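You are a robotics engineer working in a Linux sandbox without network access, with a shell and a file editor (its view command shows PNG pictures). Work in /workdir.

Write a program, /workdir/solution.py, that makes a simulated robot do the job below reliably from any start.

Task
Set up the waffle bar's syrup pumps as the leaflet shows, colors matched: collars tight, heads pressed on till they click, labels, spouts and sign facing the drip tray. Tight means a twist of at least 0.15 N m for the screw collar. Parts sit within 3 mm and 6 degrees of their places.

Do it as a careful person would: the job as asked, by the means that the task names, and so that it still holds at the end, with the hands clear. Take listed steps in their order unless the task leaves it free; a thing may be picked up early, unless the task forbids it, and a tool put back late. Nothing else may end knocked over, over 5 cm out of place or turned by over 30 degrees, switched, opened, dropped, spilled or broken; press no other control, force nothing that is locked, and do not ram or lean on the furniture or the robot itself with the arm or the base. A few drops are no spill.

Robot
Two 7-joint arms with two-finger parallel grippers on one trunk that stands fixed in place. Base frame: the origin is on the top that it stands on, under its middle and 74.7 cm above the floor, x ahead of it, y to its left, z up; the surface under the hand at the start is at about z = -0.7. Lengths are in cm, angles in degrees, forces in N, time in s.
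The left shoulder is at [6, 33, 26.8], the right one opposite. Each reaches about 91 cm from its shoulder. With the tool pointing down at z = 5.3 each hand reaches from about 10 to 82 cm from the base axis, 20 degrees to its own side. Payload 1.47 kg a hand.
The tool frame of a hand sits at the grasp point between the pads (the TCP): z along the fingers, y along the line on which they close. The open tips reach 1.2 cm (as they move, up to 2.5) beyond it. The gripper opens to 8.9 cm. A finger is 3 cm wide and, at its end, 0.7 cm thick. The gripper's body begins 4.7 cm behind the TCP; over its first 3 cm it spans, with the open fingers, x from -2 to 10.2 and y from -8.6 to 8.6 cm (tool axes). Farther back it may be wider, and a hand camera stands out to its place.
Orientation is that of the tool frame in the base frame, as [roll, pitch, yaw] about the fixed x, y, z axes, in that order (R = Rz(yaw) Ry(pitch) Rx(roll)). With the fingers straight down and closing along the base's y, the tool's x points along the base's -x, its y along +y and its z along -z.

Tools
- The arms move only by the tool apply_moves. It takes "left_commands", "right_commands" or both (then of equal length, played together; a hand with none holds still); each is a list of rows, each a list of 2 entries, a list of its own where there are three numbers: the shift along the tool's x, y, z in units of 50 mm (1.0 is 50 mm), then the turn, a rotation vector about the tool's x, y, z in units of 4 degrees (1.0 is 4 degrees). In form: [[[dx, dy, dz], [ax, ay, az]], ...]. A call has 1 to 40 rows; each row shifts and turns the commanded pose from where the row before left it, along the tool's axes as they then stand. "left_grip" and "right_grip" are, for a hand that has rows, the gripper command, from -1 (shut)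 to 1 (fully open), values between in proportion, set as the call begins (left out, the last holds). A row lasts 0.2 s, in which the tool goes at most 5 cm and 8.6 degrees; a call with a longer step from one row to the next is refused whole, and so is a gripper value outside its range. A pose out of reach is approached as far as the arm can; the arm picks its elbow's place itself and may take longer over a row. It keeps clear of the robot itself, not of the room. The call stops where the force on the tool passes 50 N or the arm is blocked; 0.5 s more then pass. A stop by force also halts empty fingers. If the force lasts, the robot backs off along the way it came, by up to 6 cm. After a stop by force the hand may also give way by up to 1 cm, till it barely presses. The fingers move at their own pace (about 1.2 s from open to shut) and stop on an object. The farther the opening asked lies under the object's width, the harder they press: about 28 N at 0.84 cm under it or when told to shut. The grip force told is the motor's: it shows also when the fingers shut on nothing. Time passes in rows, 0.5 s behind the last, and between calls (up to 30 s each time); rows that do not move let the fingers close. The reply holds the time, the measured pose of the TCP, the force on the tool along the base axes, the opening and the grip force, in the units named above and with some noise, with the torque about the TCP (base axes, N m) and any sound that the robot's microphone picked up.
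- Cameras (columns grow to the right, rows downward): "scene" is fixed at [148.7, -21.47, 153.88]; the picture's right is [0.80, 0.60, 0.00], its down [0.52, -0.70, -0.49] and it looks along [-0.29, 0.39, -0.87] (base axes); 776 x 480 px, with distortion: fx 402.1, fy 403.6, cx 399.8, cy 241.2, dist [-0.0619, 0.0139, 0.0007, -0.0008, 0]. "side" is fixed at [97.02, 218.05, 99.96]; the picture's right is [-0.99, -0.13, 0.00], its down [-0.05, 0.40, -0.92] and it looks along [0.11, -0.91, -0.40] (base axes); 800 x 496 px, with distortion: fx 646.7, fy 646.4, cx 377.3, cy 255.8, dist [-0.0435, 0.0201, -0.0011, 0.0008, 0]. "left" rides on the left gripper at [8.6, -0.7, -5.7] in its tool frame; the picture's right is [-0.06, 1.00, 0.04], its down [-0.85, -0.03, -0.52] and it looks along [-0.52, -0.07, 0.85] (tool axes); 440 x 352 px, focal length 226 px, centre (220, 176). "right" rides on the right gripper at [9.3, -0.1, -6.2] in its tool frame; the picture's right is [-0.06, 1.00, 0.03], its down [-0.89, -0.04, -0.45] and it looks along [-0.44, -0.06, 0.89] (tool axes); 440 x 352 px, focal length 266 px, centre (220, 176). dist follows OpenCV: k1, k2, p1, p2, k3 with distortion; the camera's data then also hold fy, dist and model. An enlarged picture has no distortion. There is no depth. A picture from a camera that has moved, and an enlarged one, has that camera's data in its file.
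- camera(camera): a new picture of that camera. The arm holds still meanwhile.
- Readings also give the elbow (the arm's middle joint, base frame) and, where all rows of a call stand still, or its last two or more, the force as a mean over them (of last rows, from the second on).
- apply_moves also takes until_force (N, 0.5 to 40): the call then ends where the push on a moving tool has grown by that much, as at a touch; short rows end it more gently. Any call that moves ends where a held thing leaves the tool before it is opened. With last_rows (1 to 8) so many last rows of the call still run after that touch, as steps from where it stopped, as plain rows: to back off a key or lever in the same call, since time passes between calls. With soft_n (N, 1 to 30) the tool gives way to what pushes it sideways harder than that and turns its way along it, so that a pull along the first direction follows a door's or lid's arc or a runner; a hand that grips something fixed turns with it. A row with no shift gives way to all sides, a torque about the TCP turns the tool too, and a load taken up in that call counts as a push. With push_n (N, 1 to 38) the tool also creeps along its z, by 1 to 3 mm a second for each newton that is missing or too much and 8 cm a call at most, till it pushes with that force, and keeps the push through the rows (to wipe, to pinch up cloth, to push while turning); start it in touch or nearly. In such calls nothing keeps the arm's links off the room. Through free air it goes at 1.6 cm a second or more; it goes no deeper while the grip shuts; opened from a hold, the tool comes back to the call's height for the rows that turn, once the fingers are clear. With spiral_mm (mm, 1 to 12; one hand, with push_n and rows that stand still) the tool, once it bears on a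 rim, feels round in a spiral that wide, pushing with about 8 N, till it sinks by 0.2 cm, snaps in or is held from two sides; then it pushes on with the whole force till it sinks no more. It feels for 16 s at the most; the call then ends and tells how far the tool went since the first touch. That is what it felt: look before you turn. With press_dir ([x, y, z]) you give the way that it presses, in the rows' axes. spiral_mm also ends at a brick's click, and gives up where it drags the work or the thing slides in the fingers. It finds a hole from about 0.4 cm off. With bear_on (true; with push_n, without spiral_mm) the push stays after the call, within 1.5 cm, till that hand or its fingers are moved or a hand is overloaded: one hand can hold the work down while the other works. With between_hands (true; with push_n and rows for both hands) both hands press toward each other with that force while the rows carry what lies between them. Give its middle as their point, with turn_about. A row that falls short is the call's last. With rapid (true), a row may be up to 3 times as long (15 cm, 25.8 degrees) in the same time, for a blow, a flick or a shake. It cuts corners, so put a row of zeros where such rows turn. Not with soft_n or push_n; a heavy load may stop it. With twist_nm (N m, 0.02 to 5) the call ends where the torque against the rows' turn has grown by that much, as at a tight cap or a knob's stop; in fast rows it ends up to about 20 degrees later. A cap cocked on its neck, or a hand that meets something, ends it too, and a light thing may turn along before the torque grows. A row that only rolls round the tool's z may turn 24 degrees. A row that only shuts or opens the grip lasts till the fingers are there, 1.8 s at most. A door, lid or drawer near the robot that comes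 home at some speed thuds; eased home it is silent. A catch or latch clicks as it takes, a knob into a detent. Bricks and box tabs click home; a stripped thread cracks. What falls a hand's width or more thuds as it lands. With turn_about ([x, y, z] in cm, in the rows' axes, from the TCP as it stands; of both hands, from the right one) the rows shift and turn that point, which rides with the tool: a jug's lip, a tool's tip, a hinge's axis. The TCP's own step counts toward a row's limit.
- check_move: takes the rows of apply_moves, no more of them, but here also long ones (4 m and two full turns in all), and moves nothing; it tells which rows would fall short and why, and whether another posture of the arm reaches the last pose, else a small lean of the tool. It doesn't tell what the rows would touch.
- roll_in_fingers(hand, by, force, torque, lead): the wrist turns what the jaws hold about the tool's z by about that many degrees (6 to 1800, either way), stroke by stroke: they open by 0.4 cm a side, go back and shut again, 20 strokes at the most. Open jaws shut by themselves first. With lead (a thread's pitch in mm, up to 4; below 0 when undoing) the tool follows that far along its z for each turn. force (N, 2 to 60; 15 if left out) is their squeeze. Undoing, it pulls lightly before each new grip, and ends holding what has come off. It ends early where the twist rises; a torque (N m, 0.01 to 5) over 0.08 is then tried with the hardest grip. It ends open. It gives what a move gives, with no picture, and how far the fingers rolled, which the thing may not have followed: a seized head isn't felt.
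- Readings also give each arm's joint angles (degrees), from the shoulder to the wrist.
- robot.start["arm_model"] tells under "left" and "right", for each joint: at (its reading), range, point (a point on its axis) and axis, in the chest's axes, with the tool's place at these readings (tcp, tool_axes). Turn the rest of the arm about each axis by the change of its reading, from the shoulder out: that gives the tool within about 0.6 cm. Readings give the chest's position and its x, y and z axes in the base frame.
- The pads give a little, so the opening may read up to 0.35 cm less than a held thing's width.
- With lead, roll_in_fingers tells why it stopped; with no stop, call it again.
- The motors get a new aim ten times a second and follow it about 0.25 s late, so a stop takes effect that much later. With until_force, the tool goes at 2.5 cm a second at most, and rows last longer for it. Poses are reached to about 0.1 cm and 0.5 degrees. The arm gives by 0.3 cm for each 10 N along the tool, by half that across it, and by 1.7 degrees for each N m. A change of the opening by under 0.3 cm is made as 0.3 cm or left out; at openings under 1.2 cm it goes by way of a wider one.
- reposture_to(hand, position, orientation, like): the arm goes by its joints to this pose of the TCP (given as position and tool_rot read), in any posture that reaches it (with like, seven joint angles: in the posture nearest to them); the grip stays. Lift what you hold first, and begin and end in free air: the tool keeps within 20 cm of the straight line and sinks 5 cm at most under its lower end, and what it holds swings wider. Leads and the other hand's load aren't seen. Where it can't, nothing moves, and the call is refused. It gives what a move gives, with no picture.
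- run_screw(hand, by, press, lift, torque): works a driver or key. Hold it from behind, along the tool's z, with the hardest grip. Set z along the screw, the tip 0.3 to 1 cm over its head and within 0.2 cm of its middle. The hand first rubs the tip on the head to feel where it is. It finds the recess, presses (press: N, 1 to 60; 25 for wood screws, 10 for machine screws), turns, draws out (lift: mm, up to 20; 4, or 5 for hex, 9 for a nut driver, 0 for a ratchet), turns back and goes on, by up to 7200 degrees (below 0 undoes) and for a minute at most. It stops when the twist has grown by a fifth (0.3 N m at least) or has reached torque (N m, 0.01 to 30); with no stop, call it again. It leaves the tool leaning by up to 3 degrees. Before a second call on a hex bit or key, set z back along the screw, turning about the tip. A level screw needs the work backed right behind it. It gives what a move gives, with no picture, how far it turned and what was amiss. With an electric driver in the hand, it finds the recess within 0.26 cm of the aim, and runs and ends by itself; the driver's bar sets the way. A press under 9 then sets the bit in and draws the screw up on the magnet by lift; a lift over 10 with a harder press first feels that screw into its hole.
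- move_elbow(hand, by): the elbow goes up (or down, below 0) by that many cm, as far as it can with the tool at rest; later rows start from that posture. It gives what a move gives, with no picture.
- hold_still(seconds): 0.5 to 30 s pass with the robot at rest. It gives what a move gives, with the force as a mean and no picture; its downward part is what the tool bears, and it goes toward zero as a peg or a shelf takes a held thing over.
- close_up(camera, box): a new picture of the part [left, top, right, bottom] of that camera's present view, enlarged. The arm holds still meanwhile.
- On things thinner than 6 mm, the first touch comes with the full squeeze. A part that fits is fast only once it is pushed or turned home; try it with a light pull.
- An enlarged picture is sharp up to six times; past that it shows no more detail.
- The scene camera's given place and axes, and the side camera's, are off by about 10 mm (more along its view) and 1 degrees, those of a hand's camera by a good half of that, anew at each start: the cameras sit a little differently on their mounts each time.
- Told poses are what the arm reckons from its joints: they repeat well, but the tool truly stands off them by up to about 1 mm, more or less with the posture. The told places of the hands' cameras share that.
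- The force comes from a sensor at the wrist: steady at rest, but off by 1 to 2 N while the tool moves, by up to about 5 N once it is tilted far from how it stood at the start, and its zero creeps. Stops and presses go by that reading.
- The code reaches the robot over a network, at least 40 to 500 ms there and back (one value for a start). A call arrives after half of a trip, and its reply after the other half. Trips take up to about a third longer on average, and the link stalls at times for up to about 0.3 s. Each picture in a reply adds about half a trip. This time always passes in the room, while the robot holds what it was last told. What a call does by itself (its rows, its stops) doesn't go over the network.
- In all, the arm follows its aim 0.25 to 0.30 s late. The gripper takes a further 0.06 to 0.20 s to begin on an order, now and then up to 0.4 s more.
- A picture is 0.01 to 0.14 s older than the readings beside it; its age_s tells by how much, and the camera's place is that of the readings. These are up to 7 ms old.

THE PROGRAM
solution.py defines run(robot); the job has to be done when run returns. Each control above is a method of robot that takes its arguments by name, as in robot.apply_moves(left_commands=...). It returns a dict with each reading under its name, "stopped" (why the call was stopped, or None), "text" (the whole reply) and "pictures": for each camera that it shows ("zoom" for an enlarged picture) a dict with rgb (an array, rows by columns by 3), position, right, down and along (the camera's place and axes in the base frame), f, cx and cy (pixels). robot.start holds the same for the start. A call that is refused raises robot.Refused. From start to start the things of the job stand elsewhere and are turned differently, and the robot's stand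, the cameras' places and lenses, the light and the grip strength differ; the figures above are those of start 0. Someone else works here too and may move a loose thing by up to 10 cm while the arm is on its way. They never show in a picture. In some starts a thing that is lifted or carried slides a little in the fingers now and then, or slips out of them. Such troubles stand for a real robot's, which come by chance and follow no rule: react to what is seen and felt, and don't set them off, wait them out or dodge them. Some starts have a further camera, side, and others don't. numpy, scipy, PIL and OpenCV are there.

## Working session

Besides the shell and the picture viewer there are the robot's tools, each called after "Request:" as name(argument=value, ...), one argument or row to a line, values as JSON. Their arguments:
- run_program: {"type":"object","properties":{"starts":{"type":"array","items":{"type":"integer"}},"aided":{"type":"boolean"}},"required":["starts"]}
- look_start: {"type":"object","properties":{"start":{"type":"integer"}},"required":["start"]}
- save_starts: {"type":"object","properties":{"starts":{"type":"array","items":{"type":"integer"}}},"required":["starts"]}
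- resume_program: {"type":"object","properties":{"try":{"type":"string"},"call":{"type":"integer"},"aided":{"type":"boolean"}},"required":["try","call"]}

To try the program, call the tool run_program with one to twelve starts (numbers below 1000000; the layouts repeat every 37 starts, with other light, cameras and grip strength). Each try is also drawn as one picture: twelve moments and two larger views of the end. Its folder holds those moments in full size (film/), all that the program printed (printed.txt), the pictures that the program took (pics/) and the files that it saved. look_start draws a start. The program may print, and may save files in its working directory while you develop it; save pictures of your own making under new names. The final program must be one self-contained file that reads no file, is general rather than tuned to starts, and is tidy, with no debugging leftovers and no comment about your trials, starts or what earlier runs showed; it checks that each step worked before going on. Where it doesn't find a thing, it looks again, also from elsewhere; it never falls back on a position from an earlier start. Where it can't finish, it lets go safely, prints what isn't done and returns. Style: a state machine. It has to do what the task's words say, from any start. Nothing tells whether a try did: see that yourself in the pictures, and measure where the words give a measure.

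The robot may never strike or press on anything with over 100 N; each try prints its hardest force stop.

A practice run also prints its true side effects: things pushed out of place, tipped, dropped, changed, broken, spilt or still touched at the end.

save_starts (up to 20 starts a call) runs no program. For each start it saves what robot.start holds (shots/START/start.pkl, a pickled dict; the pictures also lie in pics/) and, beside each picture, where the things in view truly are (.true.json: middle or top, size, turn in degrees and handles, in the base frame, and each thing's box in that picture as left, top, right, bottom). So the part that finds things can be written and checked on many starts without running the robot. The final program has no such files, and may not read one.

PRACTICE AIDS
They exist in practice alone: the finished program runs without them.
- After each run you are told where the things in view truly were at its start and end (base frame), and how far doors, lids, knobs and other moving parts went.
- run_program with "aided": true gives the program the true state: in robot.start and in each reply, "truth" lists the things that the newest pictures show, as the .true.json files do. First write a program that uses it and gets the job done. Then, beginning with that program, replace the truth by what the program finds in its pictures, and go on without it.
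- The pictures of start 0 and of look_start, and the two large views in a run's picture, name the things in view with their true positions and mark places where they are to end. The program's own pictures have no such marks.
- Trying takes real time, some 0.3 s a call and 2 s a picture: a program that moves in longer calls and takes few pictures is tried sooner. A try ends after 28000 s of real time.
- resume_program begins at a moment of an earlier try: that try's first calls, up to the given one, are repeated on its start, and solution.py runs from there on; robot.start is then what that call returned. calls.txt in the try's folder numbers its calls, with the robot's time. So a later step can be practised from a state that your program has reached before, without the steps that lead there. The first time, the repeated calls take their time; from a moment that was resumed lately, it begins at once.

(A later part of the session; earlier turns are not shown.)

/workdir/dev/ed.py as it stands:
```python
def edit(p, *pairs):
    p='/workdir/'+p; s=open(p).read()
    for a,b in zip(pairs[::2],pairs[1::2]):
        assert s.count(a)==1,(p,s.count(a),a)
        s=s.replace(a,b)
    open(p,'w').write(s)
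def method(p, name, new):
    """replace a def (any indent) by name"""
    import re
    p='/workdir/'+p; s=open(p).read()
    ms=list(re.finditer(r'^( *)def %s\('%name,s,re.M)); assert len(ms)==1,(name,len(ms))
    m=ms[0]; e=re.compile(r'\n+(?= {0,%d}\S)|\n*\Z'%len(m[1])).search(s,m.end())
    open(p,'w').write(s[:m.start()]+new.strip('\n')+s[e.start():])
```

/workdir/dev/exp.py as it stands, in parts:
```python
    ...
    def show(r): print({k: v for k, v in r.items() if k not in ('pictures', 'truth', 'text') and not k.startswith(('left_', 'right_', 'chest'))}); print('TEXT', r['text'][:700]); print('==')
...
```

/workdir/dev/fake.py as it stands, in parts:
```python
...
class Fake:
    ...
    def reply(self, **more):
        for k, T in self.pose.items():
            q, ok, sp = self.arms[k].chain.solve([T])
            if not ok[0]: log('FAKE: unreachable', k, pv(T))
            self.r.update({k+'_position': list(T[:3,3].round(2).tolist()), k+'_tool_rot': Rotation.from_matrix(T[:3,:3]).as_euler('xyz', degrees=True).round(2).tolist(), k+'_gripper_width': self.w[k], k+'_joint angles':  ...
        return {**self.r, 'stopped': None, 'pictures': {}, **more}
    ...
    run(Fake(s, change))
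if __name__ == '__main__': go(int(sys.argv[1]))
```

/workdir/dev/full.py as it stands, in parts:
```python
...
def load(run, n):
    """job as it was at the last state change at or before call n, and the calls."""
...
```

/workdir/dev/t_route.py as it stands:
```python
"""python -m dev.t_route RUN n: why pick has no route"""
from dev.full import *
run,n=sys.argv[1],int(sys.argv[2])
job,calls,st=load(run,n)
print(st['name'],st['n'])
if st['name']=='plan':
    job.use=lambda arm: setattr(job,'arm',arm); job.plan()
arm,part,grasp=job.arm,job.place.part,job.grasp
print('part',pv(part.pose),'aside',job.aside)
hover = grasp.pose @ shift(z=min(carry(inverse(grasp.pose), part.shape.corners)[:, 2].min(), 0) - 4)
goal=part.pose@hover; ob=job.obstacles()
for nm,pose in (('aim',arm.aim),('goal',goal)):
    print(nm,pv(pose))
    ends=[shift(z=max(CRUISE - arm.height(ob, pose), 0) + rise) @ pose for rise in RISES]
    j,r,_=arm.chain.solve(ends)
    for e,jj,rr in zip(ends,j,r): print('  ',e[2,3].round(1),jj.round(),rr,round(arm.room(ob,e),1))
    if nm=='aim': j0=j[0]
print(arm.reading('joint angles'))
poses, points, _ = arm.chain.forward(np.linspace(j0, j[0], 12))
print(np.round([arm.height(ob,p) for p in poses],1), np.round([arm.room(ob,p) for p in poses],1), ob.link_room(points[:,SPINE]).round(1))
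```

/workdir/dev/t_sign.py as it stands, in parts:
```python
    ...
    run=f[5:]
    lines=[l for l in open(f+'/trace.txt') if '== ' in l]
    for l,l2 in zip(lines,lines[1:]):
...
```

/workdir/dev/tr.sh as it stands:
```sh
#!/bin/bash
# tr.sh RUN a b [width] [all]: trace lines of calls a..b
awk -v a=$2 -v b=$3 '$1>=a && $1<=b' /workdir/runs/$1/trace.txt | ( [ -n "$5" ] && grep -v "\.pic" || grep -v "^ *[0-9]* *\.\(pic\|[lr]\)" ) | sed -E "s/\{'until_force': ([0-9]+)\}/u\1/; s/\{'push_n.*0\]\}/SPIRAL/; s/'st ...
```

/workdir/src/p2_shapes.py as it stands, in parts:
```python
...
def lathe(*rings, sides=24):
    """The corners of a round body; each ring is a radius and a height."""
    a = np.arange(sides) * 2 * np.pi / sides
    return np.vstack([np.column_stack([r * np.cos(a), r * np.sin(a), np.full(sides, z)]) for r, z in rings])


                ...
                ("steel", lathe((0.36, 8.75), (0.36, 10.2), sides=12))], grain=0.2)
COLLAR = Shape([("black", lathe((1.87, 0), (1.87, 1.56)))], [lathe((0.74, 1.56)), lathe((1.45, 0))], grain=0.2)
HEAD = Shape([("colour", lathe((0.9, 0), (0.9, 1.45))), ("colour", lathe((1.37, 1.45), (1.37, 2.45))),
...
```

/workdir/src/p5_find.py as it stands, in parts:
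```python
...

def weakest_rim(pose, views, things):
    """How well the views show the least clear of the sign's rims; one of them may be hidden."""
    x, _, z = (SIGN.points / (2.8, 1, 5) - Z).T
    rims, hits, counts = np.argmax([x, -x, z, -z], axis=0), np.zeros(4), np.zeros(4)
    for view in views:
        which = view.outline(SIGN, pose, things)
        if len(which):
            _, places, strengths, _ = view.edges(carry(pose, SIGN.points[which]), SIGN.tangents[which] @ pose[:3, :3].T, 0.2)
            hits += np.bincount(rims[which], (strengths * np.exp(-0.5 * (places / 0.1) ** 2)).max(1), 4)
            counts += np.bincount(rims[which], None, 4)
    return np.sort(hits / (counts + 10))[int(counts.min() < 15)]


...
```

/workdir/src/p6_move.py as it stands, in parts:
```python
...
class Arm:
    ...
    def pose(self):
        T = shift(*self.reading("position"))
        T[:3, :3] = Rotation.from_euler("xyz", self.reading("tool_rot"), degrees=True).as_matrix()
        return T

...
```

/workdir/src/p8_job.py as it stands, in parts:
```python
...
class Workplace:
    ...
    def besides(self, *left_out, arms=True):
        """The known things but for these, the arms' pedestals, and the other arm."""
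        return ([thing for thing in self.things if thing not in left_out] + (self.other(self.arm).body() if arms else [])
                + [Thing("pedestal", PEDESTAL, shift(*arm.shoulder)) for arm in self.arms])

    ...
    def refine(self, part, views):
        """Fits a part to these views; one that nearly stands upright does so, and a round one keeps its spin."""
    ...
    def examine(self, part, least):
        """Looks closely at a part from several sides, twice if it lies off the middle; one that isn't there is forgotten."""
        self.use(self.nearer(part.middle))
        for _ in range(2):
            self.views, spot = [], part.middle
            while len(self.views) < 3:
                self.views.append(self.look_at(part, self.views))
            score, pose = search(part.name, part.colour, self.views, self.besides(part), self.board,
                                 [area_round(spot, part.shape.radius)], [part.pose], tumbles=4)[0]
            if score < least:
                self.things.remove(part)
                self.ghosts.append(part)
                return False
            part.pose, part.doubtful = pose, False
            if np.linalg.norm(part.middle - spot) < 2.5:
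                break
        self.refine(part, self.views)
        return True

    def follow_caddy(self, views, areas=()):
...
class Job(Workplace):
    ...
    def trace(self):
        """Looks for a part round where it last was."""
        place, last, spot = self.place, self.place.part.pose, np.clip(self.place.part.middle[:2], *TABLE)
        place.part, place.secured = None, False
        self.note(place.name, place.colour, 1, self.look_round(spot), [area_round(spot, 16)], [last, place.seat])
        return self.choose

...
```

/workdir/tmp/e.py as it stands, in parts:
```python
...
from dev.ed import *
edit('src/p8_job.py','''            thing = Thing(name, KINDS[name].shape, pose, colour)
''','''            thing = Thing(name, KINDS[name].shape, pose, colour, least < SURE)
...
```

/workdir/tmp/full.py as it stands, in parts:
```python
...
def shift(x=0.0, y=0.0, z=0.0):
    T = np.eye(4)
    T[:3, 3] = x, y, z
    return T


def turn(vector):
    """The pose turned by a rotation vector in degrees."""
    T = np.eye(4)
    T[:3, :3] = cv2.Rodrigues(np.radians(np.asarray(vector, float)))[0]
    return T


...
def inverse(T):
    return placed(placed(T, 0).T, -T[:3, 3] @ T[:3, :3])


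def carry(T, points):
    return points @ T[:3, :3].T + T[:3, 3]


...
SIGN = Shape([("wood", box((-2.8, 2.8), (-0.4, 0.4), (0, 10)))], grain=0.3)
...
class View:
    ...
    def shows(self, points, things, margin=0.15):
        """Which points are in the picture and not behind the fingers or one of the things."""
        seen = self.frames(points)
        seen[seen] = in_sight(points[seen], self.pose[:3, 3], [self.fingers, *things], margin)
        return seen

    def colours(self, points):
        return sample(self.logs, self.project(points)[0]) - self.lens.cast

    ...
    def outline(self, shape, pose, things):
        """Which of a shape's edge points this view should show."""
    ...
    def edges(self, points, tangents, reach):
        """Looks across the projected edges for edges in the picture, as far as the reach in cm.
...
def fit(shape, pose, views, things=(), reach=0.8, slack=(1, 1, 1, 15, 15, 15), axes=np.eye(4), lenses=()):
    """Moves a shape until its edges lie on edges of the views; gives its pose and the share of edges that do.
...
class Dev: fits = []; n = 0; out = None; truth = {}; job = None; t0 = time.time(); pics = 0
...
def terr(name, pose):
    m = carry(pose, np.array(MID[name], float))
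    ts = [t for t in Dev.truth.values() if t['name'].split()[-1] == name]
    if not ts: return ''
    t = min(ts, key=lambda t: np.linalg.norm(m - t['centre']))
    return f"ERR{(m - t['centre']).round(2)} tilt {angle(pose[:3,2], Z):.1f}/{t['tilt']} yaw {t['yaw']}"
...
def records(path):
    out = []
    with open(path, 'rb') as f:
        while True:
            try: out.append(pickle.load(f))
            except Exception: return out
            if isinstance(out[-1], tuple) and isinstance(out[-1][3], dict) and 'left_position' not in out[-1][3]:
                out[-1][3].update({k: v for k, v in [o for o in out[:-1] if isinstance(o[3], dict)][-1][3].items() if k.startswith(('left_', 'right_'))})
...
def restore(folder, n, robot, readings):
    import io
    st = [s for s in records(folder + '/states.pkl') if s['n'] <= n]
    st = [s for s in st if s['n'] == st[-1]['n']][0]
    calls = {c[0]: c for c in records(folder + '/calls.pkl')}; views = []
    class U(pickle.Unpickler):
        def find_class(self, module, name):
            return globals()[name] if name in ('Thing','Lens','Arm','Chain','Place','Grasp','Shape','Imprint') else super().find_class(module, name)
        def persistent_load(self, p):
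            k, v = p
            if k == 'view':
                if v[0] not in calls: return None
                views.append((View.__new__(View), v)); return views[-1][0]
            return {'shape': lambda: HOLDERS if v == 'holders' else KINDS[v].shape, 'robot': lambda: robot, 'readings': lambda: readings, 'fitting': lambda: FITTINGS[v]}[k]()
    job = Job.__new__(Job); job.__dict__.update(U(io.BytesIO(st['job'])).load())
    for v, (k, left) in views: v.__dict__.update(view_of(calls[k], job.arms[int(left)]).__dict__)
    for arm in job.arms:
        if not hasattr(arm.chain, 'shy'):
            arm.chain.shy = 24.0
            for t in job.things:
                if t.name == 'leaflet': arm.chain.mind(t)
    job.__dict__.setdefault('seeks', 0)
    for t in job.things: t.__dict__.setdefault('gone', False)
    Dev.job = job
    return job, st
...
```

View /workdir/tmp/m.png

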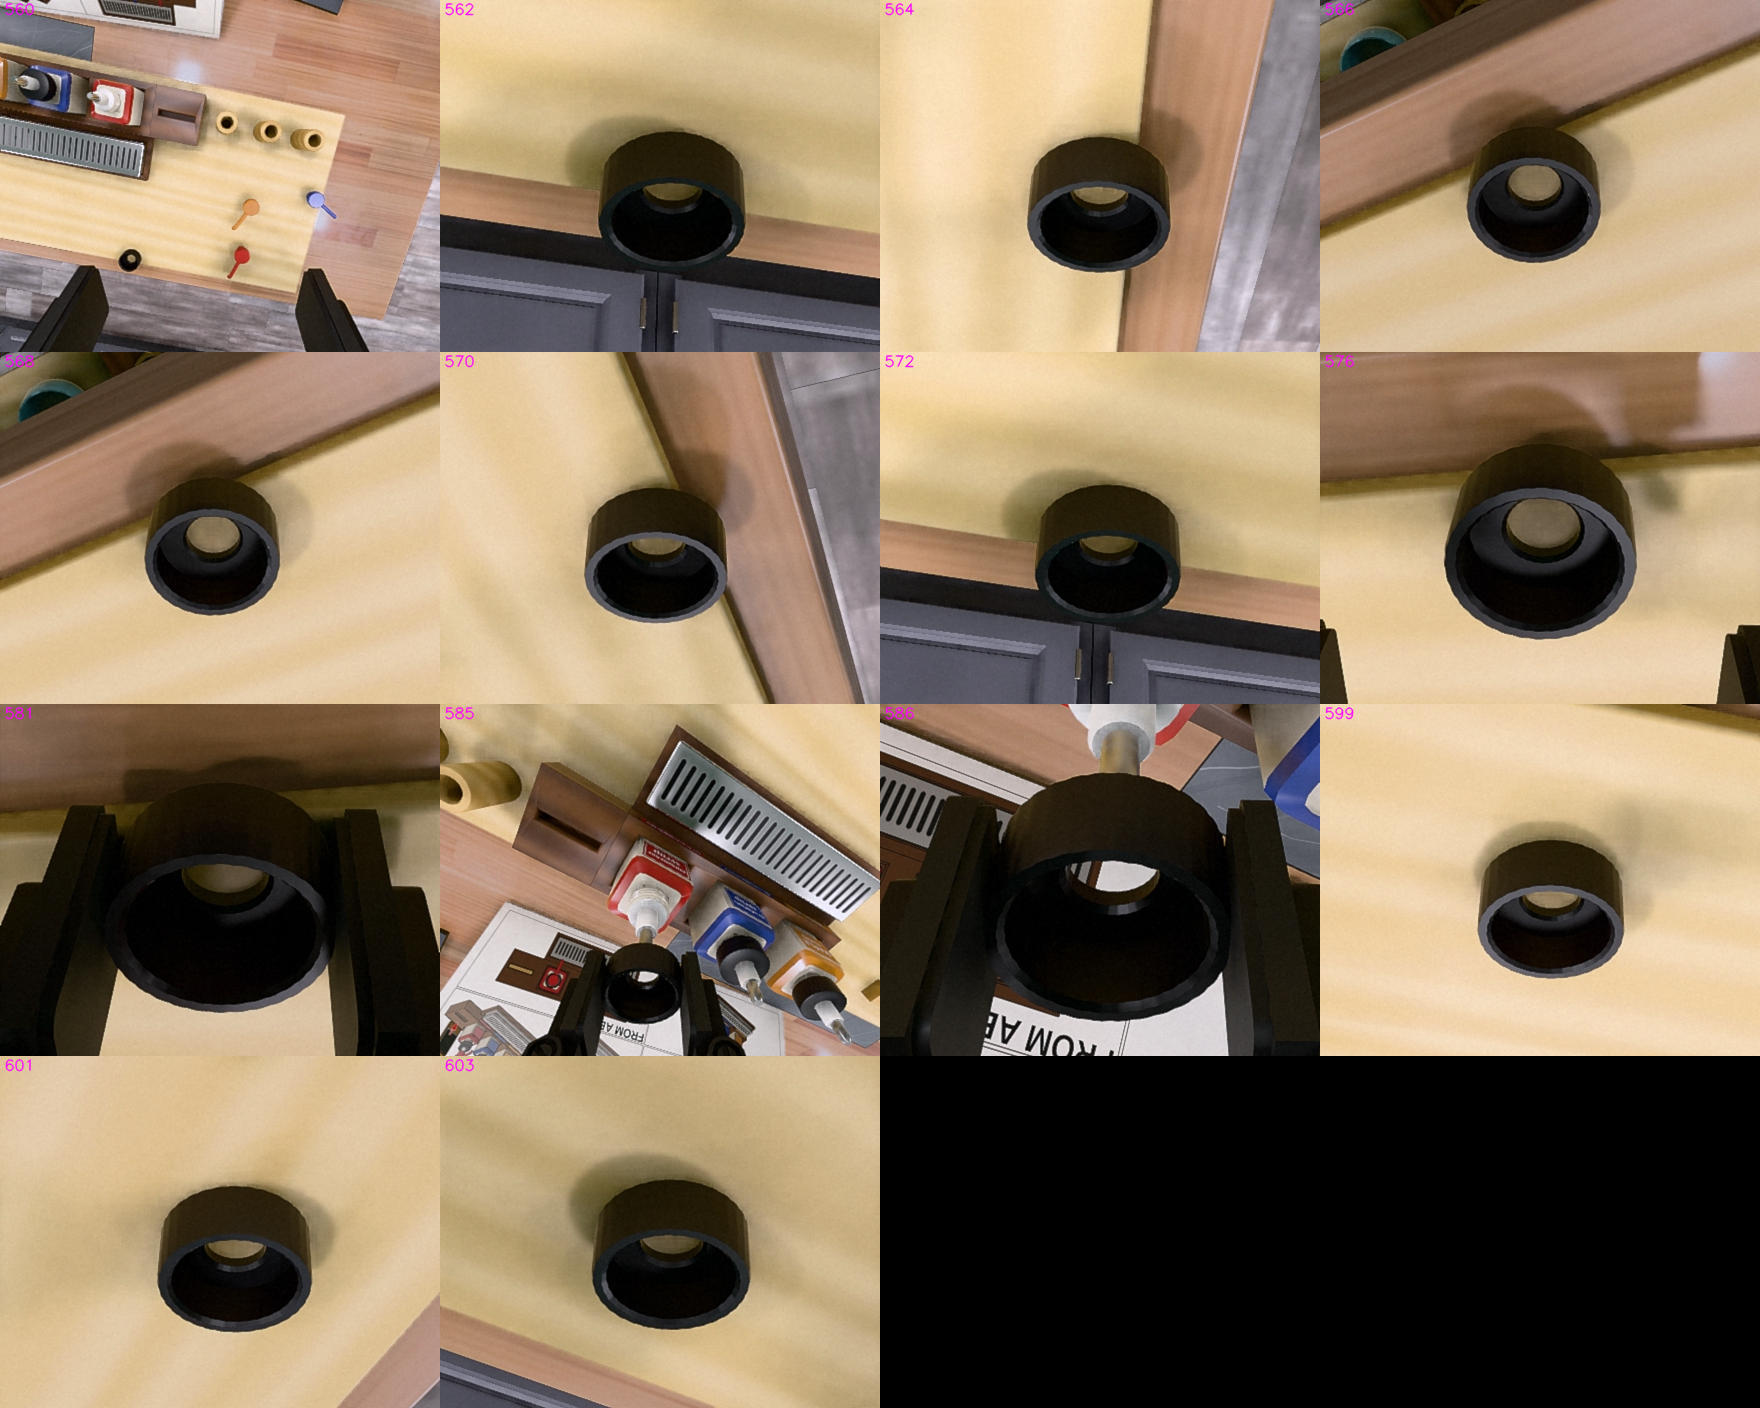

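```bash
cd /workdir && python - <<'E'
from dev.ed import *
edit('src/p2_shapes.py','lathe((1.45, 0))]','lathe((1.56, 0))]')
E
cat > dev/t_flip.py <<'E'
from dev.full import *
FLIP=shift(z=1.56)@turn(180*X)
def through(pose, views, things):
    hole=lathe((0.2,1.43),(0.45,1.43),sides=12); v=[]
    for view in views:
        eye=carry(inverse(pose),view.pose[:3,3])
        mouth=hole+(eye-hole)*(hole[:,2:]/(hole[:,2:]-eye[2]))
        p=carry(pose,hole[np.linalg.norm(mouth,axis=1)<1.45])
        if len(p): v+=list(view.colours(p[view.shows(p,things)]).mean(-1)-5.24)
    return len(v), round(float(np.mean(v)),2) if v else None
def ring(pose, views, things):
    r=np.linalg.norm(COLLAR.points[:,:2],axis=1); v=[]
    for view in views:
        w=view.outline(COLLAR,pose,things); w=w[r[w]<1.7]
        if len(w):
            _,pl,s,_=view.edges(carry(pose,COLLAR.points[w]),COLLAR.tangents[w]@pose[:3,:3].T,0.2)
            v+=list((s*np.exp(-0.5*(pl/0.07)**2)).max(1))
    return round(float(np.mean(v)),2) if v else None
if __name__=='__main__':
  for f in sorted(glob.glob('runs/'+sys.argv[1])):
    run=f[5:]; S=records(f+'/states.pkl')
    L=[l for l in open(f+'/trace.txt') if '== plan [' in l and 'collar' in l]
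    for l in L[:int(sys.argv[2])]:
        n=int(l.split()[0]); job,calls,st=load(run,n); part=job.place.part
        if not part or not job.views: continue
        o=job.besides(part); out=[]
        for p in (part.pose,part.pose@FLIP):
            q,sh=fit(COLLAR,p,job.views,o,0.3); out.append((round(float(sh),2),ring(q,job.views,o),through(q,job.views,o)))
        Dev.truth=dict(enumerate(job.views[-1].truth or []))
        print(run[-3:],n,*out,terr('collar',part.pose)[-26:-10])
E
OMP_NUM_THREADS=1 python -m dev.t_flip '029*26[0-9]' 1 & OMP_NUM_THREADS=1 python -m dev.t_flip '029*278' 9; wait
```

```text
278 443 (0.63, 0.93, (30, -1.96)) (0.45, 0.05, (42, -0.88)) 0.03] tilt 0.0/0
278 482 (0.61, 0.89, (11, -1.99)) (0.44, 0.05, (25, -0.76)) 0.02] tilt 0.0/0
278 572 (0.65, 0.11, (27, -1.41)) (0.57, 0.79, (40, -0.55)) 3] tilt 0.0/180 
278 603 (0.65, 0.12, (11, -1.4)) (0.57, 0.75, (23, -0.51)) 2] tilt 0.0/180 
278 648 (0.33, None, (0, None)) (0.35, 0.63, (0, None)) 25] tilt 69.9/18
278 655 (0.42, None, (0, None)) (0.34, 0.44, (0, None)) 7.94] tilt 51.0/
278 661 (0.35, None, (0, None)) (0.36, 0.47, (0, None)) 7.91] tilt 53.8/
278 667 (0.3, None, (0, None)) (0.3, 0.39, (0, None)) 4 ] tilt 72.0/18
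278 680 (0.34, 0.54, (21, -0.36)) (0.27, 0.38, (17, -0.34)) 9] tilt 129.8/18
260 352 (0.63, 0.88, (13, -1.9)) (0.45, 0.04, (26, -0.88)) -0.03] tilt 0.0/
261 533 (0.54, 0.86, (62, -1.46)) (0.39, 0.07, (70, -0.82)) .07] tilt 0.0/0 
262 354 (0.62, 0.88, (61, -1.69)) (0.44, 0.03, (69, -0.94)) 0.01] tilt 0.0/0
263 321 (0.64, 0.92, (65, -1.64)) (0.44, 0.06, (70, -0.85)) .01] tilt 0.0/0 
264 318 (0.58, 0.88, (18, -1.99)) (0.41, 0.05, (29, -0.76)) 0.01] tilt 0.0/0
265 380 (0.67, 0.9, (50, -1.52)) (0.49, 0.06, (58, -0.69)) 0.04] tilt 0.0/0
266 325 (0.65, 0.92, (44, -1.82)) (0.45, 0.03, (49, -0.82)) .09] tilt 0.0/0 
267 419 (0.34, 0.67, (12, -1.36)) (0.24, 0.04, (26, -0.67))  0.02] tilt 0.0/
268 353 (0.68, 0.91, (14, -1.82)) (0.48, 0.05, (24, -0.75)) 0.05] tilt 0.0/0
269 341 (0.64, 0.92, (63, -1.77)) (0.42, 0.06, (72, -0.87)) .07] tilt 0.0/0 
```

```bash
cd /workdir && python - <<'E'
from dev.ed import *
method('src/p5_find.py','weakest_rim','''
def edge_shares(shape, groups, pose, views, things):
    """How clearly the views show each group of a shape's edge points, and how many of these they should show."""
    size = groups.max() + 1
    hits, counts = np.zeros((2, size))
    for view in views:
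        which = view.outline(shape, pose, things)
        if len(which):
            _, places, strengths, _ = view.edges(carry(pose, shape.points[which]), shape.tangents[which] @ pose[:3, :3].T, 0.2)
            hits += np.bincount(groups[which], (strengths * np.exp(-0.5 * (places / 0.1) ** 2)).max(1), size)
            counts += np.bincount(groups[which], None, size)
    return hits / (counts + 10), counts


def weakest_rim(pose, views, things):
    """How well the views show the least clear of the sign's rims; one of them may be hidden."""
    x, _, z = (SIGN.points / (2.8, 1, 5) - Z).T
    shares, counts = edge_shares(SIGN, np.argmax([x, -x, z, -z], axis=0), pose, views, things)
    return np.sort(shares)[int(counts.min() < 15)]


def way_up(pose, views, things):
    """A collar's pose with its wide mouth and its narrow hole at the ends where the views show them."""
    inner = np.int32(np.linalg.norm(COLLAR.points[:, :2], axis=1) < 1.7)
    return max(pose, pose @ shift(*2 * COLLAR.middle) @ turn(180 * X), key=lambda way: edge_shares(COLLAR, inner, way, views, things)[0][1])
''')
edit('src/p8_job.py','''        self.refine(part, self.views)
        return True
''','''        if part.name == "collar":
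            part.pose = way_up(part.pose, self.views, self.besides(part))
        self.refine(part, self.views)
        return True
''')
edit('dev/fake.py','q, ok, sp = self','q, ok, sp, _ = self')
edit('dev/t_route.py','j,r,_=arm','j,r,*_=arm')
E
python dev/sum.py '029*278' 12; dev/tr.sh 029_start278 40 130 150 | grep -v "search [a-z]* *[a-z]* \[0\.[0-4]" | head -50
```

```text
# 029_start278 Not done: red pump's collar, orange pump's head, blue pump's head, red pump's head, sign. mem 300 calls 692 pics 234 real 3031s cpu 456s
    55 None: seek
    128 grate:  SLID 0.29 0.91 vs grasp [-0.01  0.01  0.37] [-0.   0.1 -0. ] ERR[-0.07  0.1  -0.01] tilt 0.1/0 yaw 97.0
    129 grate/carry_over: {'stopped': 'the held thing left the tool'}
    129 grate/carry_over:  the part slipped out of the fingers
    163 grate: spiral
    333 blue barrel: spiral
    333 blue barrel/insert:  the part does not go in
    336 blue barrel/recover: {'heard': 'thud'}
    348 blue barrel: spiral
    348 blue barrel/insert:  the part does not go in
    348 blue barrel: put_down
    516 red collar: seek
 42 search collar [0.96] [36.6 38.71 3.7 ] z[0.08 -0.74 0.67] yaw-171.2 ERR[-0.04 0.02 0.04] tilt 48.0/132 yaw -110.0 2.0s
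 42 refine collar [36.6 38.71 3.7 ] z[0.08 -0.74 0.66] yaw-171.3 ERR[-0.04 0.02 0.03] tilt 48.3/132 yaw -110.0
 55 search sign [0.96, 0.37, 0.24, 0.14] [42.27 -27.84 0.58] z[0. 0. 1.] yaw96.1 ERR[-0.02 -0.03 -0.02] tilt 0.1/0 yaw -83.0 2.1s
 55 refine sign [42.28 -27.83 0.58] z[0. 0. 1.] yaw96.1 ERR[-0.02 -0.03 -0.02] tilt 0.0/0 yaw -83.0
 55 == seek [None] right 534s
 66 search barrel [0.79, 0.35, 0.21, 0.2] [30.77 35.96 0.7 ] z[0.96 0.24 0.14] yaw103.7 ERR[-0.04 -0. 0.13] tilt 81.7/81 yaw -67.0 4.7s
 66 == take_stock [None] left 559s
 72 search barrel [0.83, 0.14, 0.11, 0.09] [30.79 35.92 0.54] z[0.96 0.25 0.15] yaw104.1 ERR[-0.03 -0.03 0.03] tilt 81.1/81 yaw -67.0 1.3s
 72 refine barrel [30.78 35.92 0.53] z[0.96 0.25 0.15] yaw104.1 ERR[-0.04 -0.03 0.02] tilt 81.1/81 yaw -67.0
 72 == choose [None] left 573s
 72 == locate [tray] left 573s
 79 search tray [1.01, 0.62, 0.55, 0.49] [61.67 -17.05 0.13] z[0.01 0. 1. ] yaw-83.3 ERR[0.08 -0.05 -0.07] tilt 0.7/0 yaw 97.0 1.5s
 79 refine tray [61.69 -17.04 0.17] z[0. 0. 1.] yaw-83.3 ERR[0.09 -0.04 -0.03] tilt 0.0/0 yaw 97.0
 79 misfit [26.07 0.7 0.05]
 79 == plan [tray] right 588s
 79 plan_pick right 0.5 [64.23 -16.74 3.45] z[-0. -0. -1.] yaw-83.3 2.49 0.3s
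 79 == pick [tray] right 588s
 83 fit pick 1 share 0.63 [-0.04 -0.14 -0.01] 0.4
 83 fit pick 3 share 0.62 [-0.01 -0.01 -0.04] 0.7
 83 refine tray [61.68 -17.04 0.17] z[0. 0. 1.] yaw-83.3 ERR[0.08 -0.04 -0.03] tilt 0.0/0 yaw 97.0
 88 fit __init__ 1 share 0.68 [-0.02 -0. 0.01] 0.2
 89 == carry_over [tray] right 609s
 93 caddy 1 share 0.68 [0.02 -0.12] 0.3 stray 0.19 
 94 hold 0.67 0.69 vs grasp [-0.02 0. -0.01] [0. 0. 0.] ERR[0.01 0.01 -0.08] tilt 0.1/1 yaw 97.0
 95 == insert [tray] right 623s
 96 !r apply 16 u4 [49.54, 4.79, 4.1] [-179.9, -0.2, -83.2] F [-0.4, 0.5, -0.1] w 0.29 {'TOUCH'}
 96 above -0.05
 98 == check [tray] right 631s
 106 caddy 2 share 0.63 [-0.04 -0.08] 0.1 stray 0.11 ERR[-0.01 -0.04 -0.03] tilt 0.0/0 yaw 97.0
 106 search tray [1.18] [47.03 4.47 0.85] z[0. -0. 1.] yaw-83.1 ERR[0.03 -0.03 -0.05] tilt 0.2/0 yaw 97.0 0.1s
 106 refine tray [47.04 4.47 0.81] z[-0. -0. 1.] yaw-83.1 ERR[0.04 -0.03 -0.09] tilt 0.0/0 yaw 97.0
 106 misfit [0.05 0.06 0.14]
 106 == choose [tray] right 642s
 106 == locate [grate] right 642s
 113 search grate [1.04, 0.55, 0.49, 0.48] [58.29 11.86 0.3 ] z[0.02 -0. 1. ] yaw96.7 ERR[0. 0.06 0.1 ] tilt 1.1/0 yaw 97.0 2.3s
 113 refine grate [58.32 11.87 0.17] z[0. -0. 1.] yaw96.6 ERR[0.02 0.07 -0.03] tilt 0.0/0 yaw 97.0
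 113 misfit [13.46 1.9 0.11]
 113 == plan [grate] left 659s
 113 plan_pick left 3.7 [58.32 11.87 2.99] z[-0. 0. -1.] yaw-83.4 7.6000000000000005 0.7s
 113 == pick [grate] left 659s
 117 fit pick 1 share 0.85 [-0.07 0.1 0.04] 0.3
 117 fit pick 3 share 0.67 [-0.01 -0.01 0.13] 1.1
 117 refine grate [58.3 11.89 0.17] z[0. -0. 1.] yaw96.7 ERR[0. 0.09 -0.03] tilt 0.0/0 yaw 97.0
 122 fit __init__ 1 share 0.86 [-0.01 0.06 0.1 ] 0.1
 123 == carry_over [grate] left 680s
 127 caddy 1 share 0.71 [-0.06 -0.01] 0.1 stray 0.08 
 128 hold SLID 0.29 0.91 vs grasp [-0.01 0.01 0.37] [-0. 0.1 -0. ] ERR[-0.07 0.1 -0.01] tilt 0.1/0 yaw 97.0
 129 !l apply 4 [47.06, 4.44, 14.9] [-179.9, 0.0, -83.2] F [0.2, -0.4, 0.6] w 1.99 {'the held thing left the tool'}
 129 TROUBLE the part slipped out of the fingers
 129 == recover [grate] left 694s
```

```bash
cd /workdir && dev/tr.sh 029_start278 308 336 170; OMP_NUM_THREADS=1 python -m dev.v 029_start278 309 331 331 1 raw
```

```text
 308 caddy 2 share 0.77 [-0.07 0.07] 0.1 stray 0.12 ERR[-0.06 0.12 -0.03] tilt 0.0/0 yaw 97.0
 308 search barrel [0.96] [40.12 -4.95 3.8 ] z[0. 0.01 1. ] yaw25.3 ERR[-0.07 -0.01 -0. ] tilt 0.4/0 yaw -80.0 0.1s
 308 refine barrel [40.13 -4.89 3.79] z[0. 0. 1.] yaw25.3 ERR[-0.07 0.01 -0.01] tilt 0.0/0 yaw -80.0
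 308 misfit [0.05 0.03 0. ]
 308 == choose [orange barrel] left 1085s
 308 == locate [blue barrel] left 1085s
 314 search barrel [0.81, 0.14, 0.13, 0.13] [30.77 35.94 0.52] z[0.96 0.24 0.15] yaw104.3 ERR[-0.05 -0.03 0. ] tilt 81.2/81 yaw -67.0 1.0s
 314 refine barrel [30.77 35.94 0.52] z[0.96 0.24 0.15] yaw104.4 ERR[-0.04 -0.03 0. ] tilt 81.2/81 yaw -67.0
 314 misfit [33.75 12.25 81.21]
 314 == plan [blue barrel] left 1097s
 314 plan_pick left 6.2 [41.63 38.68 3.38] z[-0.5 -0.13 -0.86] yaw14.3 2.93 2.3s
 314 == pick [blue barrel] left 1100s
 318 fit pick 1 share 0.40 [-0.09 0.01 0.01] 0.4
 318 fit pick 3 share 0.48 [-0. -0. -0.01] 0.5
 318 refine barrel [30.77 35.93 0.49] z[0.96 0.24 0.16] yaw-164.9 ERR[-0.05 -0.02 0. ] tilt 80.9/81 yaw -67.0
 323 fit __init__ 1 share 0.52 [0. -0.03 0.01] 0.3
 324 == carry_over [blue barrel] left 1124s
 328 caddy 1 share 0.69 [-0.11 0.07] 0.2 stray 0.21 ERR[-0.11 0.13 -0.03] tilt 0.0/0 yaw 97.0
 329 hold 0.64 0.76 vs grasp [-0.04 0. 0.03] [0. 0. 0.] ERR[0.05 0.12 0.04] tilt 0.1/1 yaw -142.0
 330 == insert [blue barrel] left 1140s
 332 !l apply 26 u4 [39.36, 4.53, 16.45] [-180.0, -50.0, -98.1] F [-0.6, 1.5, 0.9] w 0.79 {'TOUCH'}
 332 above 1.13
 333 !l apply 4 {'push_n': 10, 'spiral_mm': 4, 'press_dir': [-0.77, 0.0, 0.64]} [39.56, 4.17, 16.17] [179.7, -50.2, -98.2] F [-3.8, 3.4, 8.0] w 0.79 {'the left tool went 
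 333 above 0.85
 333 TROUBLE the part does not go in
 333 == recover [blue barrel] left 1208s
 336 !l apply 9 u10 [41.17, -1.42, 17.93] [179.9, 21.5, -101.0] F [0.0, -0.5, 0.5] w 0.79 {'heard': 'thud'}
```

View /workdir/tmp/m.png

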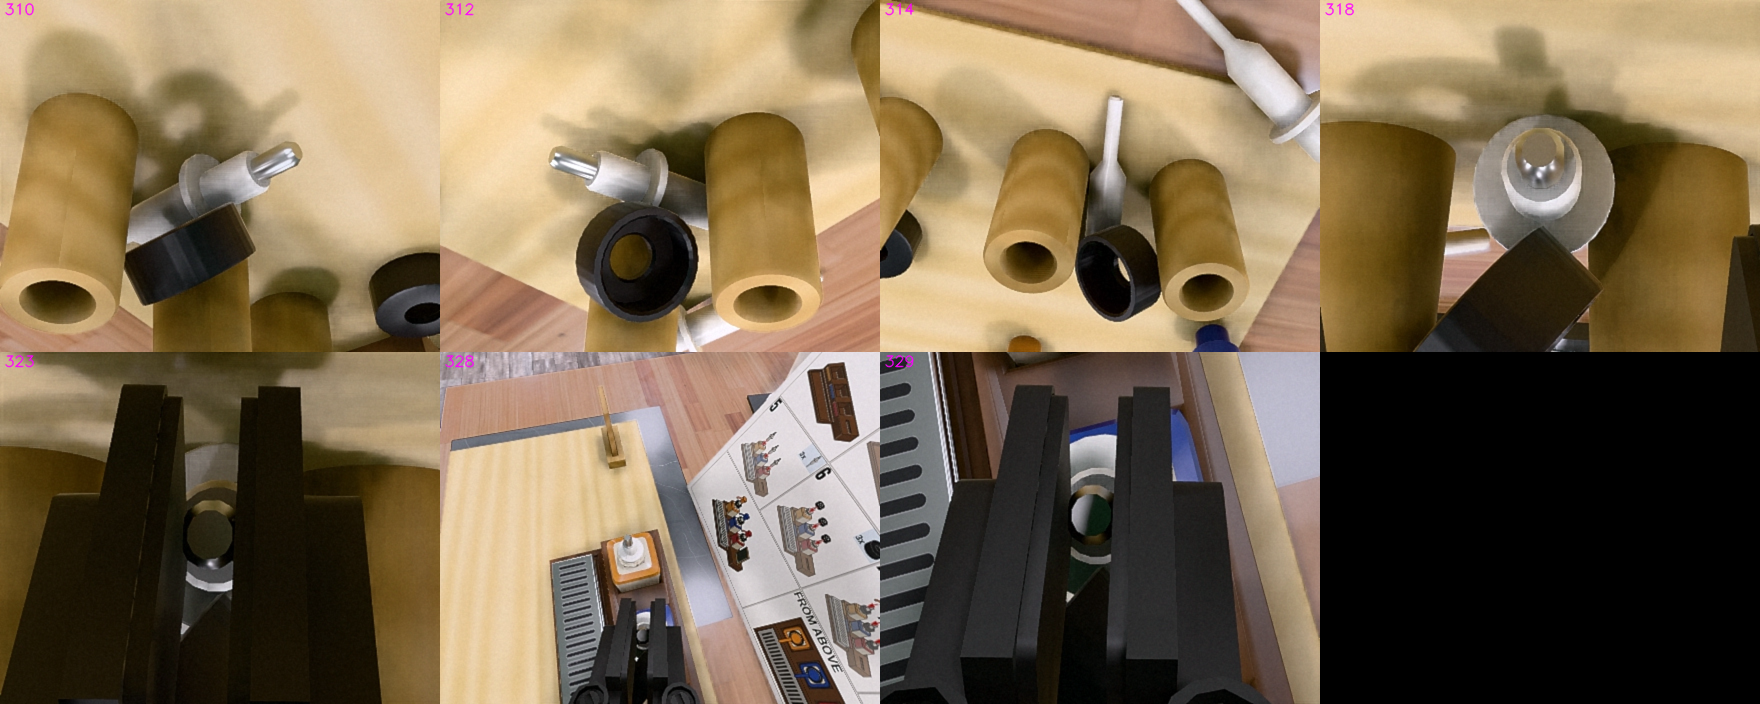

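```bash
cd /workdir; dev/tr.sh 029_start261 84 190 150 | grep -v "misfit\|fit __init\|== choose\|== recover" | head -70
```

```text
 87 fit pick 1 share 0.83 [-0.02 -0.16 0.05] 0.2
 87 fit pick 3 share 0.67 [-0. -0. 0.14] 0.4
 87 refine grate [59.77 14.08 0.34] z[0. -0. 1.] yaw91.8 ERR[0.07 -0.02 -0.06] tilt 0.0/0 yaw 92.0
 93 == carry_over [grate] left 500s
 97 caddy 1 share 0.62 [-0.14 -0.05] 0.4 stray 0.28 
 98 hold 0.93 0.93 vs grasp [-0.06 0. -0.02] [0. 0. 0.] ERR[0.04 0. -0.06] tilt 0.1/0 yaw 92.0
 99 == insert [grate] left 512s
 100 !l apply 16 u4 [47.98, 7.81, 5.07] [-180.0, 0.1, 91.8] F [0.5, 0.0, 0.4] w 5.4 {'TOUCH'}
 100 above 0.04
 102 == check [grate] left 521s
 110 caddy 2 share 0.63 [-0.09 0.04] 0.2 stray 0.15 ERR[0.03 0.07 -0.07] tilt 0.0/0 yaw 92.0
 110 search grate [0.83] [48.03 7.82 2.38] z[0.02 -0.02 1. ] yaw91.3 ERR[0.05 0. 0.08] tilt 1.4/0 yaw 92.0 0.2s
 110 refine grate [48.03 7.82 2.38] z[0.02 -0.02 1. ] yaw91.3 ERR[0.04 0. 0.08] tilt 1.5/0 yaw 92.0
 110 TROUBLE the part does not sit right
 110 == locate [grate] left 531s
 116 search grate [0.86, 0.42, 0.17, 0.15] [47.98 7.82 2.39] z[-0.01 0. 1. ] yaw91.6 ERR[-0.02 0.02 0.09] tilt 0.4/0 yaw 92.0 1.4s
 116 refine grate [48.02 7.82 2.39] z[-0. 0. 1.] yaw91.4 ERR[0.02 0.02 0.09] tilt 0.0/0 yaw 92.0
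 116 == locate [orange crock] left 542s
 123 search crock orange [0.91, 0.22, 0.22, 0.19] [35.88 -11.27 0.34] z[-0. 0. 1.] yaw15.2 ERR[-0.04 -0.07 -0.06] tilt 0.3/0 yaw 106.0 1.1s
 123 refine crock [35.85 -11.26 0.33] z[-0. 0. 1.] yaw15.2 ERR[-0.05 -0.06 -0.07] tilt 0.0/0 yaw 106.0
 123 marked [35.85 -11.26 0.33] z[-0. 0. 1.] yaw105.2 True
 123 == plan [orange crock] right 555s
 123 plan_pick right 0.0 [35.85 -11.26 6.85] z[0. -0. -1.] yaw15.2 7.6000000000000005 0.2s
 123 == pick [orange crock] right 556s
 127 fit pick 1 share 0.39 [-0.02 -0.02 -0.02] 0.8
 127 fit pick 3 share 0.46 [0. -0. -0.] 0.3
 127 refine crock [35.85 -11.26 0.33] z[-0. 0. 1.] yaw105.2 ERR[-0.05 -0.06 -0.07] tilt 0.0/0 yaw 106.0
 133 == carry_over [orange crock] right 573s
 134 !r apply 5 [35.86, -11.24, 18.55] [-179.8, 0.0, 15.0] F [0.2, 0.3, 0.1] w 4.31 {'the held thing left the tool'}
 134 TROUBLE the part slipped out of the fingers
 136 == locate [orange crock] right 579s
 136 == trace [orange crock] right 579s
 144 search crock orange [0.71, 0.28, 0.24, 0.21] [15.46 -26.7 3.23] z[0.09 -0.2 0.98] yaw63.1 ERR[-13.24 0.1 3.52] tilt 12.8/0 yaw 21.0 1.3s
 144 == seek [orange crock] right 591s
 155 search crock orange [0.27, 0.23, 0.21, 0.21] [40.97 22.87 6.05] z[-0.9 -0.44 -0.08] yaw-64.8 ERR[4.94 24.61 2.87] tilt 94.7/90 yaw 1.0 3.7s
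 189 search crock orange [0.15, 0.13, 0.12, 0.1] [45.77 33.81 2.58] z[-0.92 -0.37 0.08] yaw-68.2 ERR[9.6 35.85 0.16] tilt 85.1/90 yaw 1.0 3.3s
 189 search crock orange [0.18, 0.17, 0.15, 0.13] [34.88 25.77 3.87] z[0.7 0.71 0.09] yaw135.6 ERR[6.02 32.66 1.49] tilt 84.6/90 yaw 1.0 3.5s
 189 search crock orange [0.28, 0.21, 0.2, 0.2] [40.73 21.53 4.52] z[-0.03 0.96 -0.28] yaw-176.6 ERR[8.58 29.55 0.46] tilt 106.2/90 yaw 1.0 19.3s
 189 == take_stock [orange crock] left 693s
 189 == seek [orange crock] left 693s
```

```bash
cd /workdir && dev/tr.sh 029_start261 190 400 150 | grep -v "misfit\|fit __init\|== choose\|== recover\|caddy" | head -70;  OMP_NUM_THREADS=1 python -m dev.v 029_start261 136 144 144 1 raw
```

```text
 199 search crock orange [0.35, 0.26, 0.24, 0.2] [40.22 23.26 7.46] z[-0.98 0.08 -0.2 ] yaw-93.6 ERR[3.82 27.3 3.78] tilt 101.3/90 yaw 1.0 4.4s
 233 search crock orange [0.72, 0.51, 0.39, 0.26] [20.56 -63.25 1.13] z[-0.49 0.17 0.86] yaw-142.9 ERR[-10.73 -34.78 0.89] tilt 31.0/0 yaw 21.0 3.7s
 233 search crock orange [0.51, 0.45, 0.41, 0.34] [19.09 -60.12 -0.07] z[0.08 -0.1 0.99] yaw-139.8 ERR[-9.66 -32.85 0.3 ] tilt 7.1/0 yaw 21.0 3.7s
 233 search crock orange [0.6, 0.5, 0.47, 0.41] [32.37 -8.25 3.31] z[-0.05 1. -0.05] yaw-177.5 ERR[0.14 -0.06 0.31] tilt 92.6/90 yaw 1.0 16.8s
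 233 == take_stock [orange crock] left 818s
 239 search crock orange [0.67, 0.57, 0.42, 0.22] [42.1 2.53 5. ] z[-0.98 -0.01 -0.21] yaw-89.7 ERR[5.7 6.18 1.25] tilt 102.1/90 yaw 1.0 6.1s
 245 search crock orange [0.9, 0.45, 0.41, 0.31] [31.99 -8.27 2.62] z[-0.01 1. 0.03] yaw-179.0 ERR[-0.05 -0.08 -0.05] tilt 88.2/90 yaw 1.0 0.7s
 245 refine crock [32. -8.27 2.62] z[-0.01 1. 0.03] yaw-179.0 ERR[-0.05 -0.08 -0.05] tilt 88.2/90 yaw 1.0
 245 == locate [orange crock] left 870s
 251 search crock orange [0.86, 0.41, 0.31, 0.27] [41.77 4.58 6.02] z[-0.97 -0.02 -0.24] yaw-89.9 ERR[5.4 8.21 2.13] tilt 104.1/90 yaw 1.0 5.1s
 257 search crock orange [0.77, 0.52, 0.52, 0.15] [27.62 -3.06 2.79] z[1. -0.04 -0.09] yaw87.7 ERR[0.09 0.45 -0.41] tilt 95.1/90 yaw 1.0 4.9s
 257 refine crock [27.63 -3.07 2.82] z[0.99 -0.04 -0.09] yaw87.7 ERR[0.11 0.43 -0.4 ] tilt 95.4/90 yaw 1.0
 257 marked [27.63 -3.07 2.82] z[0.99 -0.04 -0.09] yaw-92.3 True
 257 == plan [orange crock] left 905s
 257 plan_pick left inf None None 0.2s
 257 plan_pick right inf None None 0.2s
 257 plan_pick left 9.1 [45.45 11.3 3.91] z[-0.77 0.01 -0.64] yaw175.3 7.6000000000000005 0.1s
 257 plan_pick left 9.3 [29.59 -3.1 4.46] z[-0.1 -0.03 -1. ] yaw-2.5 7.6000000000000005 0.2s
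 257 == pick [orange crock] left 905s
 261 fit pick 1 share 0.13 [-0.1 0.26 -0. ] 0.8
 261 fit pick 3 share 0.32 [-0.01 0.02 -0.01] 1.3
 261 TROUBLE the part is not where it was
 261 == locate [blue crock] left 914s
 269 search crock blue [0.96, 0.42, 0.28, 0.28] [29.1 -27.67 -0.44] z[0. -0. 1.] yaw-159.5 ERR[0. 0.02 -0.04] tilt 0.1/0 yaw 21.0 1.1s
 269 refine crock [29.1 -27.68 -0.47] z[0. -0. 1.] yaw-159.5 ERR[0. 0.02 -0.07] tilt 0.0/0 yaw 21.0
 269 marked [29.1 -27.68 -0.47] z[0. -0. 1.] yaw20.5 True
 269 == plan [blue crock] right 927s
 269 plan_pick right 2.0 [29.1 -27.68 6.05] z[-0. 0. -1.] yaw-69.5 7.6000000000000005 0.3s
 269 == pick [blue crock] right 927s
 273 fit pick 1 share 0.40 [0.01 -0. -0.01] 0.5
 273 fit pick 3 share 0.43 [-0. -0. 0.02] 0.1
 273 refine crock [29.11 -27.68 -0.47] z[0. -0. 1.] yaw20.4 ERR[0.01 0.02 -0.07] tilt 0.0/0 yaw 21.0
 279 == carry_over [blue crock] right 946s
 284 hold 0.82 0.83 vs grasp [-0.04 0. 0.11] [0. 0. 0.] ERR[-0.06 -0.01 -0.05] tilt 0.2/0 yaw 93.0
 285 == insert [blue crock] right 964s
 286 !r apply 32 u4 [39.97, 7.49, 10.43] [-179.8, 0.0, 1.8] F [0.3, 0.0, -2.0] w 5.43 {'TOUCH'}
 286 above 2.27
 287 !r apply 4 SPIRAL [39.89, 7.41, 8.14] [-179.9, 0.0, 0.8] F [0.1, -0.1, -1.9] w 5.43 {'it sank and bears again, or is held from two sides', 'the r
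 287 above -0.02
 289 == check [blue crock] right 977s
 297 search crock blue [0.94] [39.91 7.51 1.53] z[-0. -0. 1.] yaw90.6 ERR[0.01 -0. -0.07] tilt 0.1/0 yaw 91.0 0.1s
 297 refine crock [39.89 7.49 1.52] z[-0. 0. 1.] yaw91.0 ERR[-0.01 -0.01 -0.08] tilt 0.0/0 yaw 91.0
 297 marked [39.89 7.49 1.52] z[-0. 0. 1.] yaw91.0 True
 297 == locate [red crock] right 986s
 303 search crock red [1.22, 0.31, 0.3, 0.3] [46.54 -33.55 -0.47] z[-0. 0. 1.] yaw89.7 ERR[-0.06 -0.04 -0.07] tilt 0.1/0 yaw -90.0 1.0s
 303 refine crock [46.53 -33.54 -0.46] z[-0. 0. 1.] yaw89.7 ERR[-0.07 -0.04 -0.06] tilt 0.0/0 yaw -90.0
 303 marked [46.53 -33.54 -0.46] z[-0. 0. 1.] yaw-90.3 True
 303 == plan [red crock] right 998s
 303 plan_pick right 0.0 [46.53 -33.54 6.05] z[0. -0. -1.] yaw-0.3 7.6000000000000005 0.2s
 303 == pick [red crock] right 998s
 307 fit pick 1 share 0.40 [-0. 0.01 -0.02] 0.7
 307 fit pick 3 share 0.49 [0. 0. 0.] 0.0
 307 refine crock [46.54 -33.54 -0.46] z[0. 0. 1.] yaw-90.5 ERR[-0.06 -0.04 -0.06] tilt 0.0/0 yaw -90.0
 313 == carry_over [red crock] right 1018s
 318 hold SLID 0.25 0.85 vs grasp [0.05 -0. 0.32] [0. 0.2 0. ] ERR[-0.07 -0.05 -0.1 ] tilt 0.2/0 yaw 92.0
 323 hold 0.84 0.85 vs grasp [0.05 -0. 0.32] [0. 0.2 0. ] ERR[-0. -0.01 -0.14] tilt 0.2/0 yaw 92.0
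 324 == insert [red crock] right 1049s
 325 !r apply 32 u4 [39.75, 15.93, 10.59] [-180.0, 0.0, -178.3] F [0.5, -0.1, -2.1] w 5.4 {'TOUCH'}
 325 above 2.22
 326 !r apply 4 SPIRAL [39.6, 15.85, 8.34] [179.3, 0.8, -178.9] F [3.1, 0.9, 5.2] w 5.4 {'the right tool went since the first touch': [-0.12, -0.14, -
 326 above -0.03
 328 == check [red crock] right 1100s
 336 search crock red [1.11] [39.52 15.87 1.55] z[0. -0.01 1. ] yaw91.0 ERR[-0.06 -0.06 -0.05] tilt 0.4/0 yaw 91.0 0.1s
 336 refine crock [39.55 15.83 1.55] z[0. -0. 1.] yaw90.9 ERR[-0.05 -0.07 -0.05] tilt 0.0/0 yaw 91.0
 336 marked [39.55 15.83 1.55] z[0. -0. 1.] yaw90.9 True
 336 == locate [orange crock] right 1115s
 342 search crock orange [0.53, 0.4, 0.33, 0.29] [36.27 6.99 1.02] z[-0.08 -0.1 0.99] yaw-176.7 ERR[-3.98 -0.98 -0.61] tilt 7.4/0 yaw 91.0 5.2s
 348 search crock orange [0.78, 0.41, 0.35, 0.31] [32.04 -8.26 2.74] z[-0.02 1. 0.01] yaw-178.7 ERR[-0.05 -0.06 -0.02] tilt 89.4/90 yaw 1.0 5.9s
 348 refine crock [32.04 -8.26 2.74] z[-0.02 1. 0.01] yaw-178.7 ERR[-0.05 -0.06 -0.01] tilt 89.4/90 yaw 1.0
 348 marked [32.04 -8.26 2.74] z[-0.02 1. 0.01] yaw1.3 True
```

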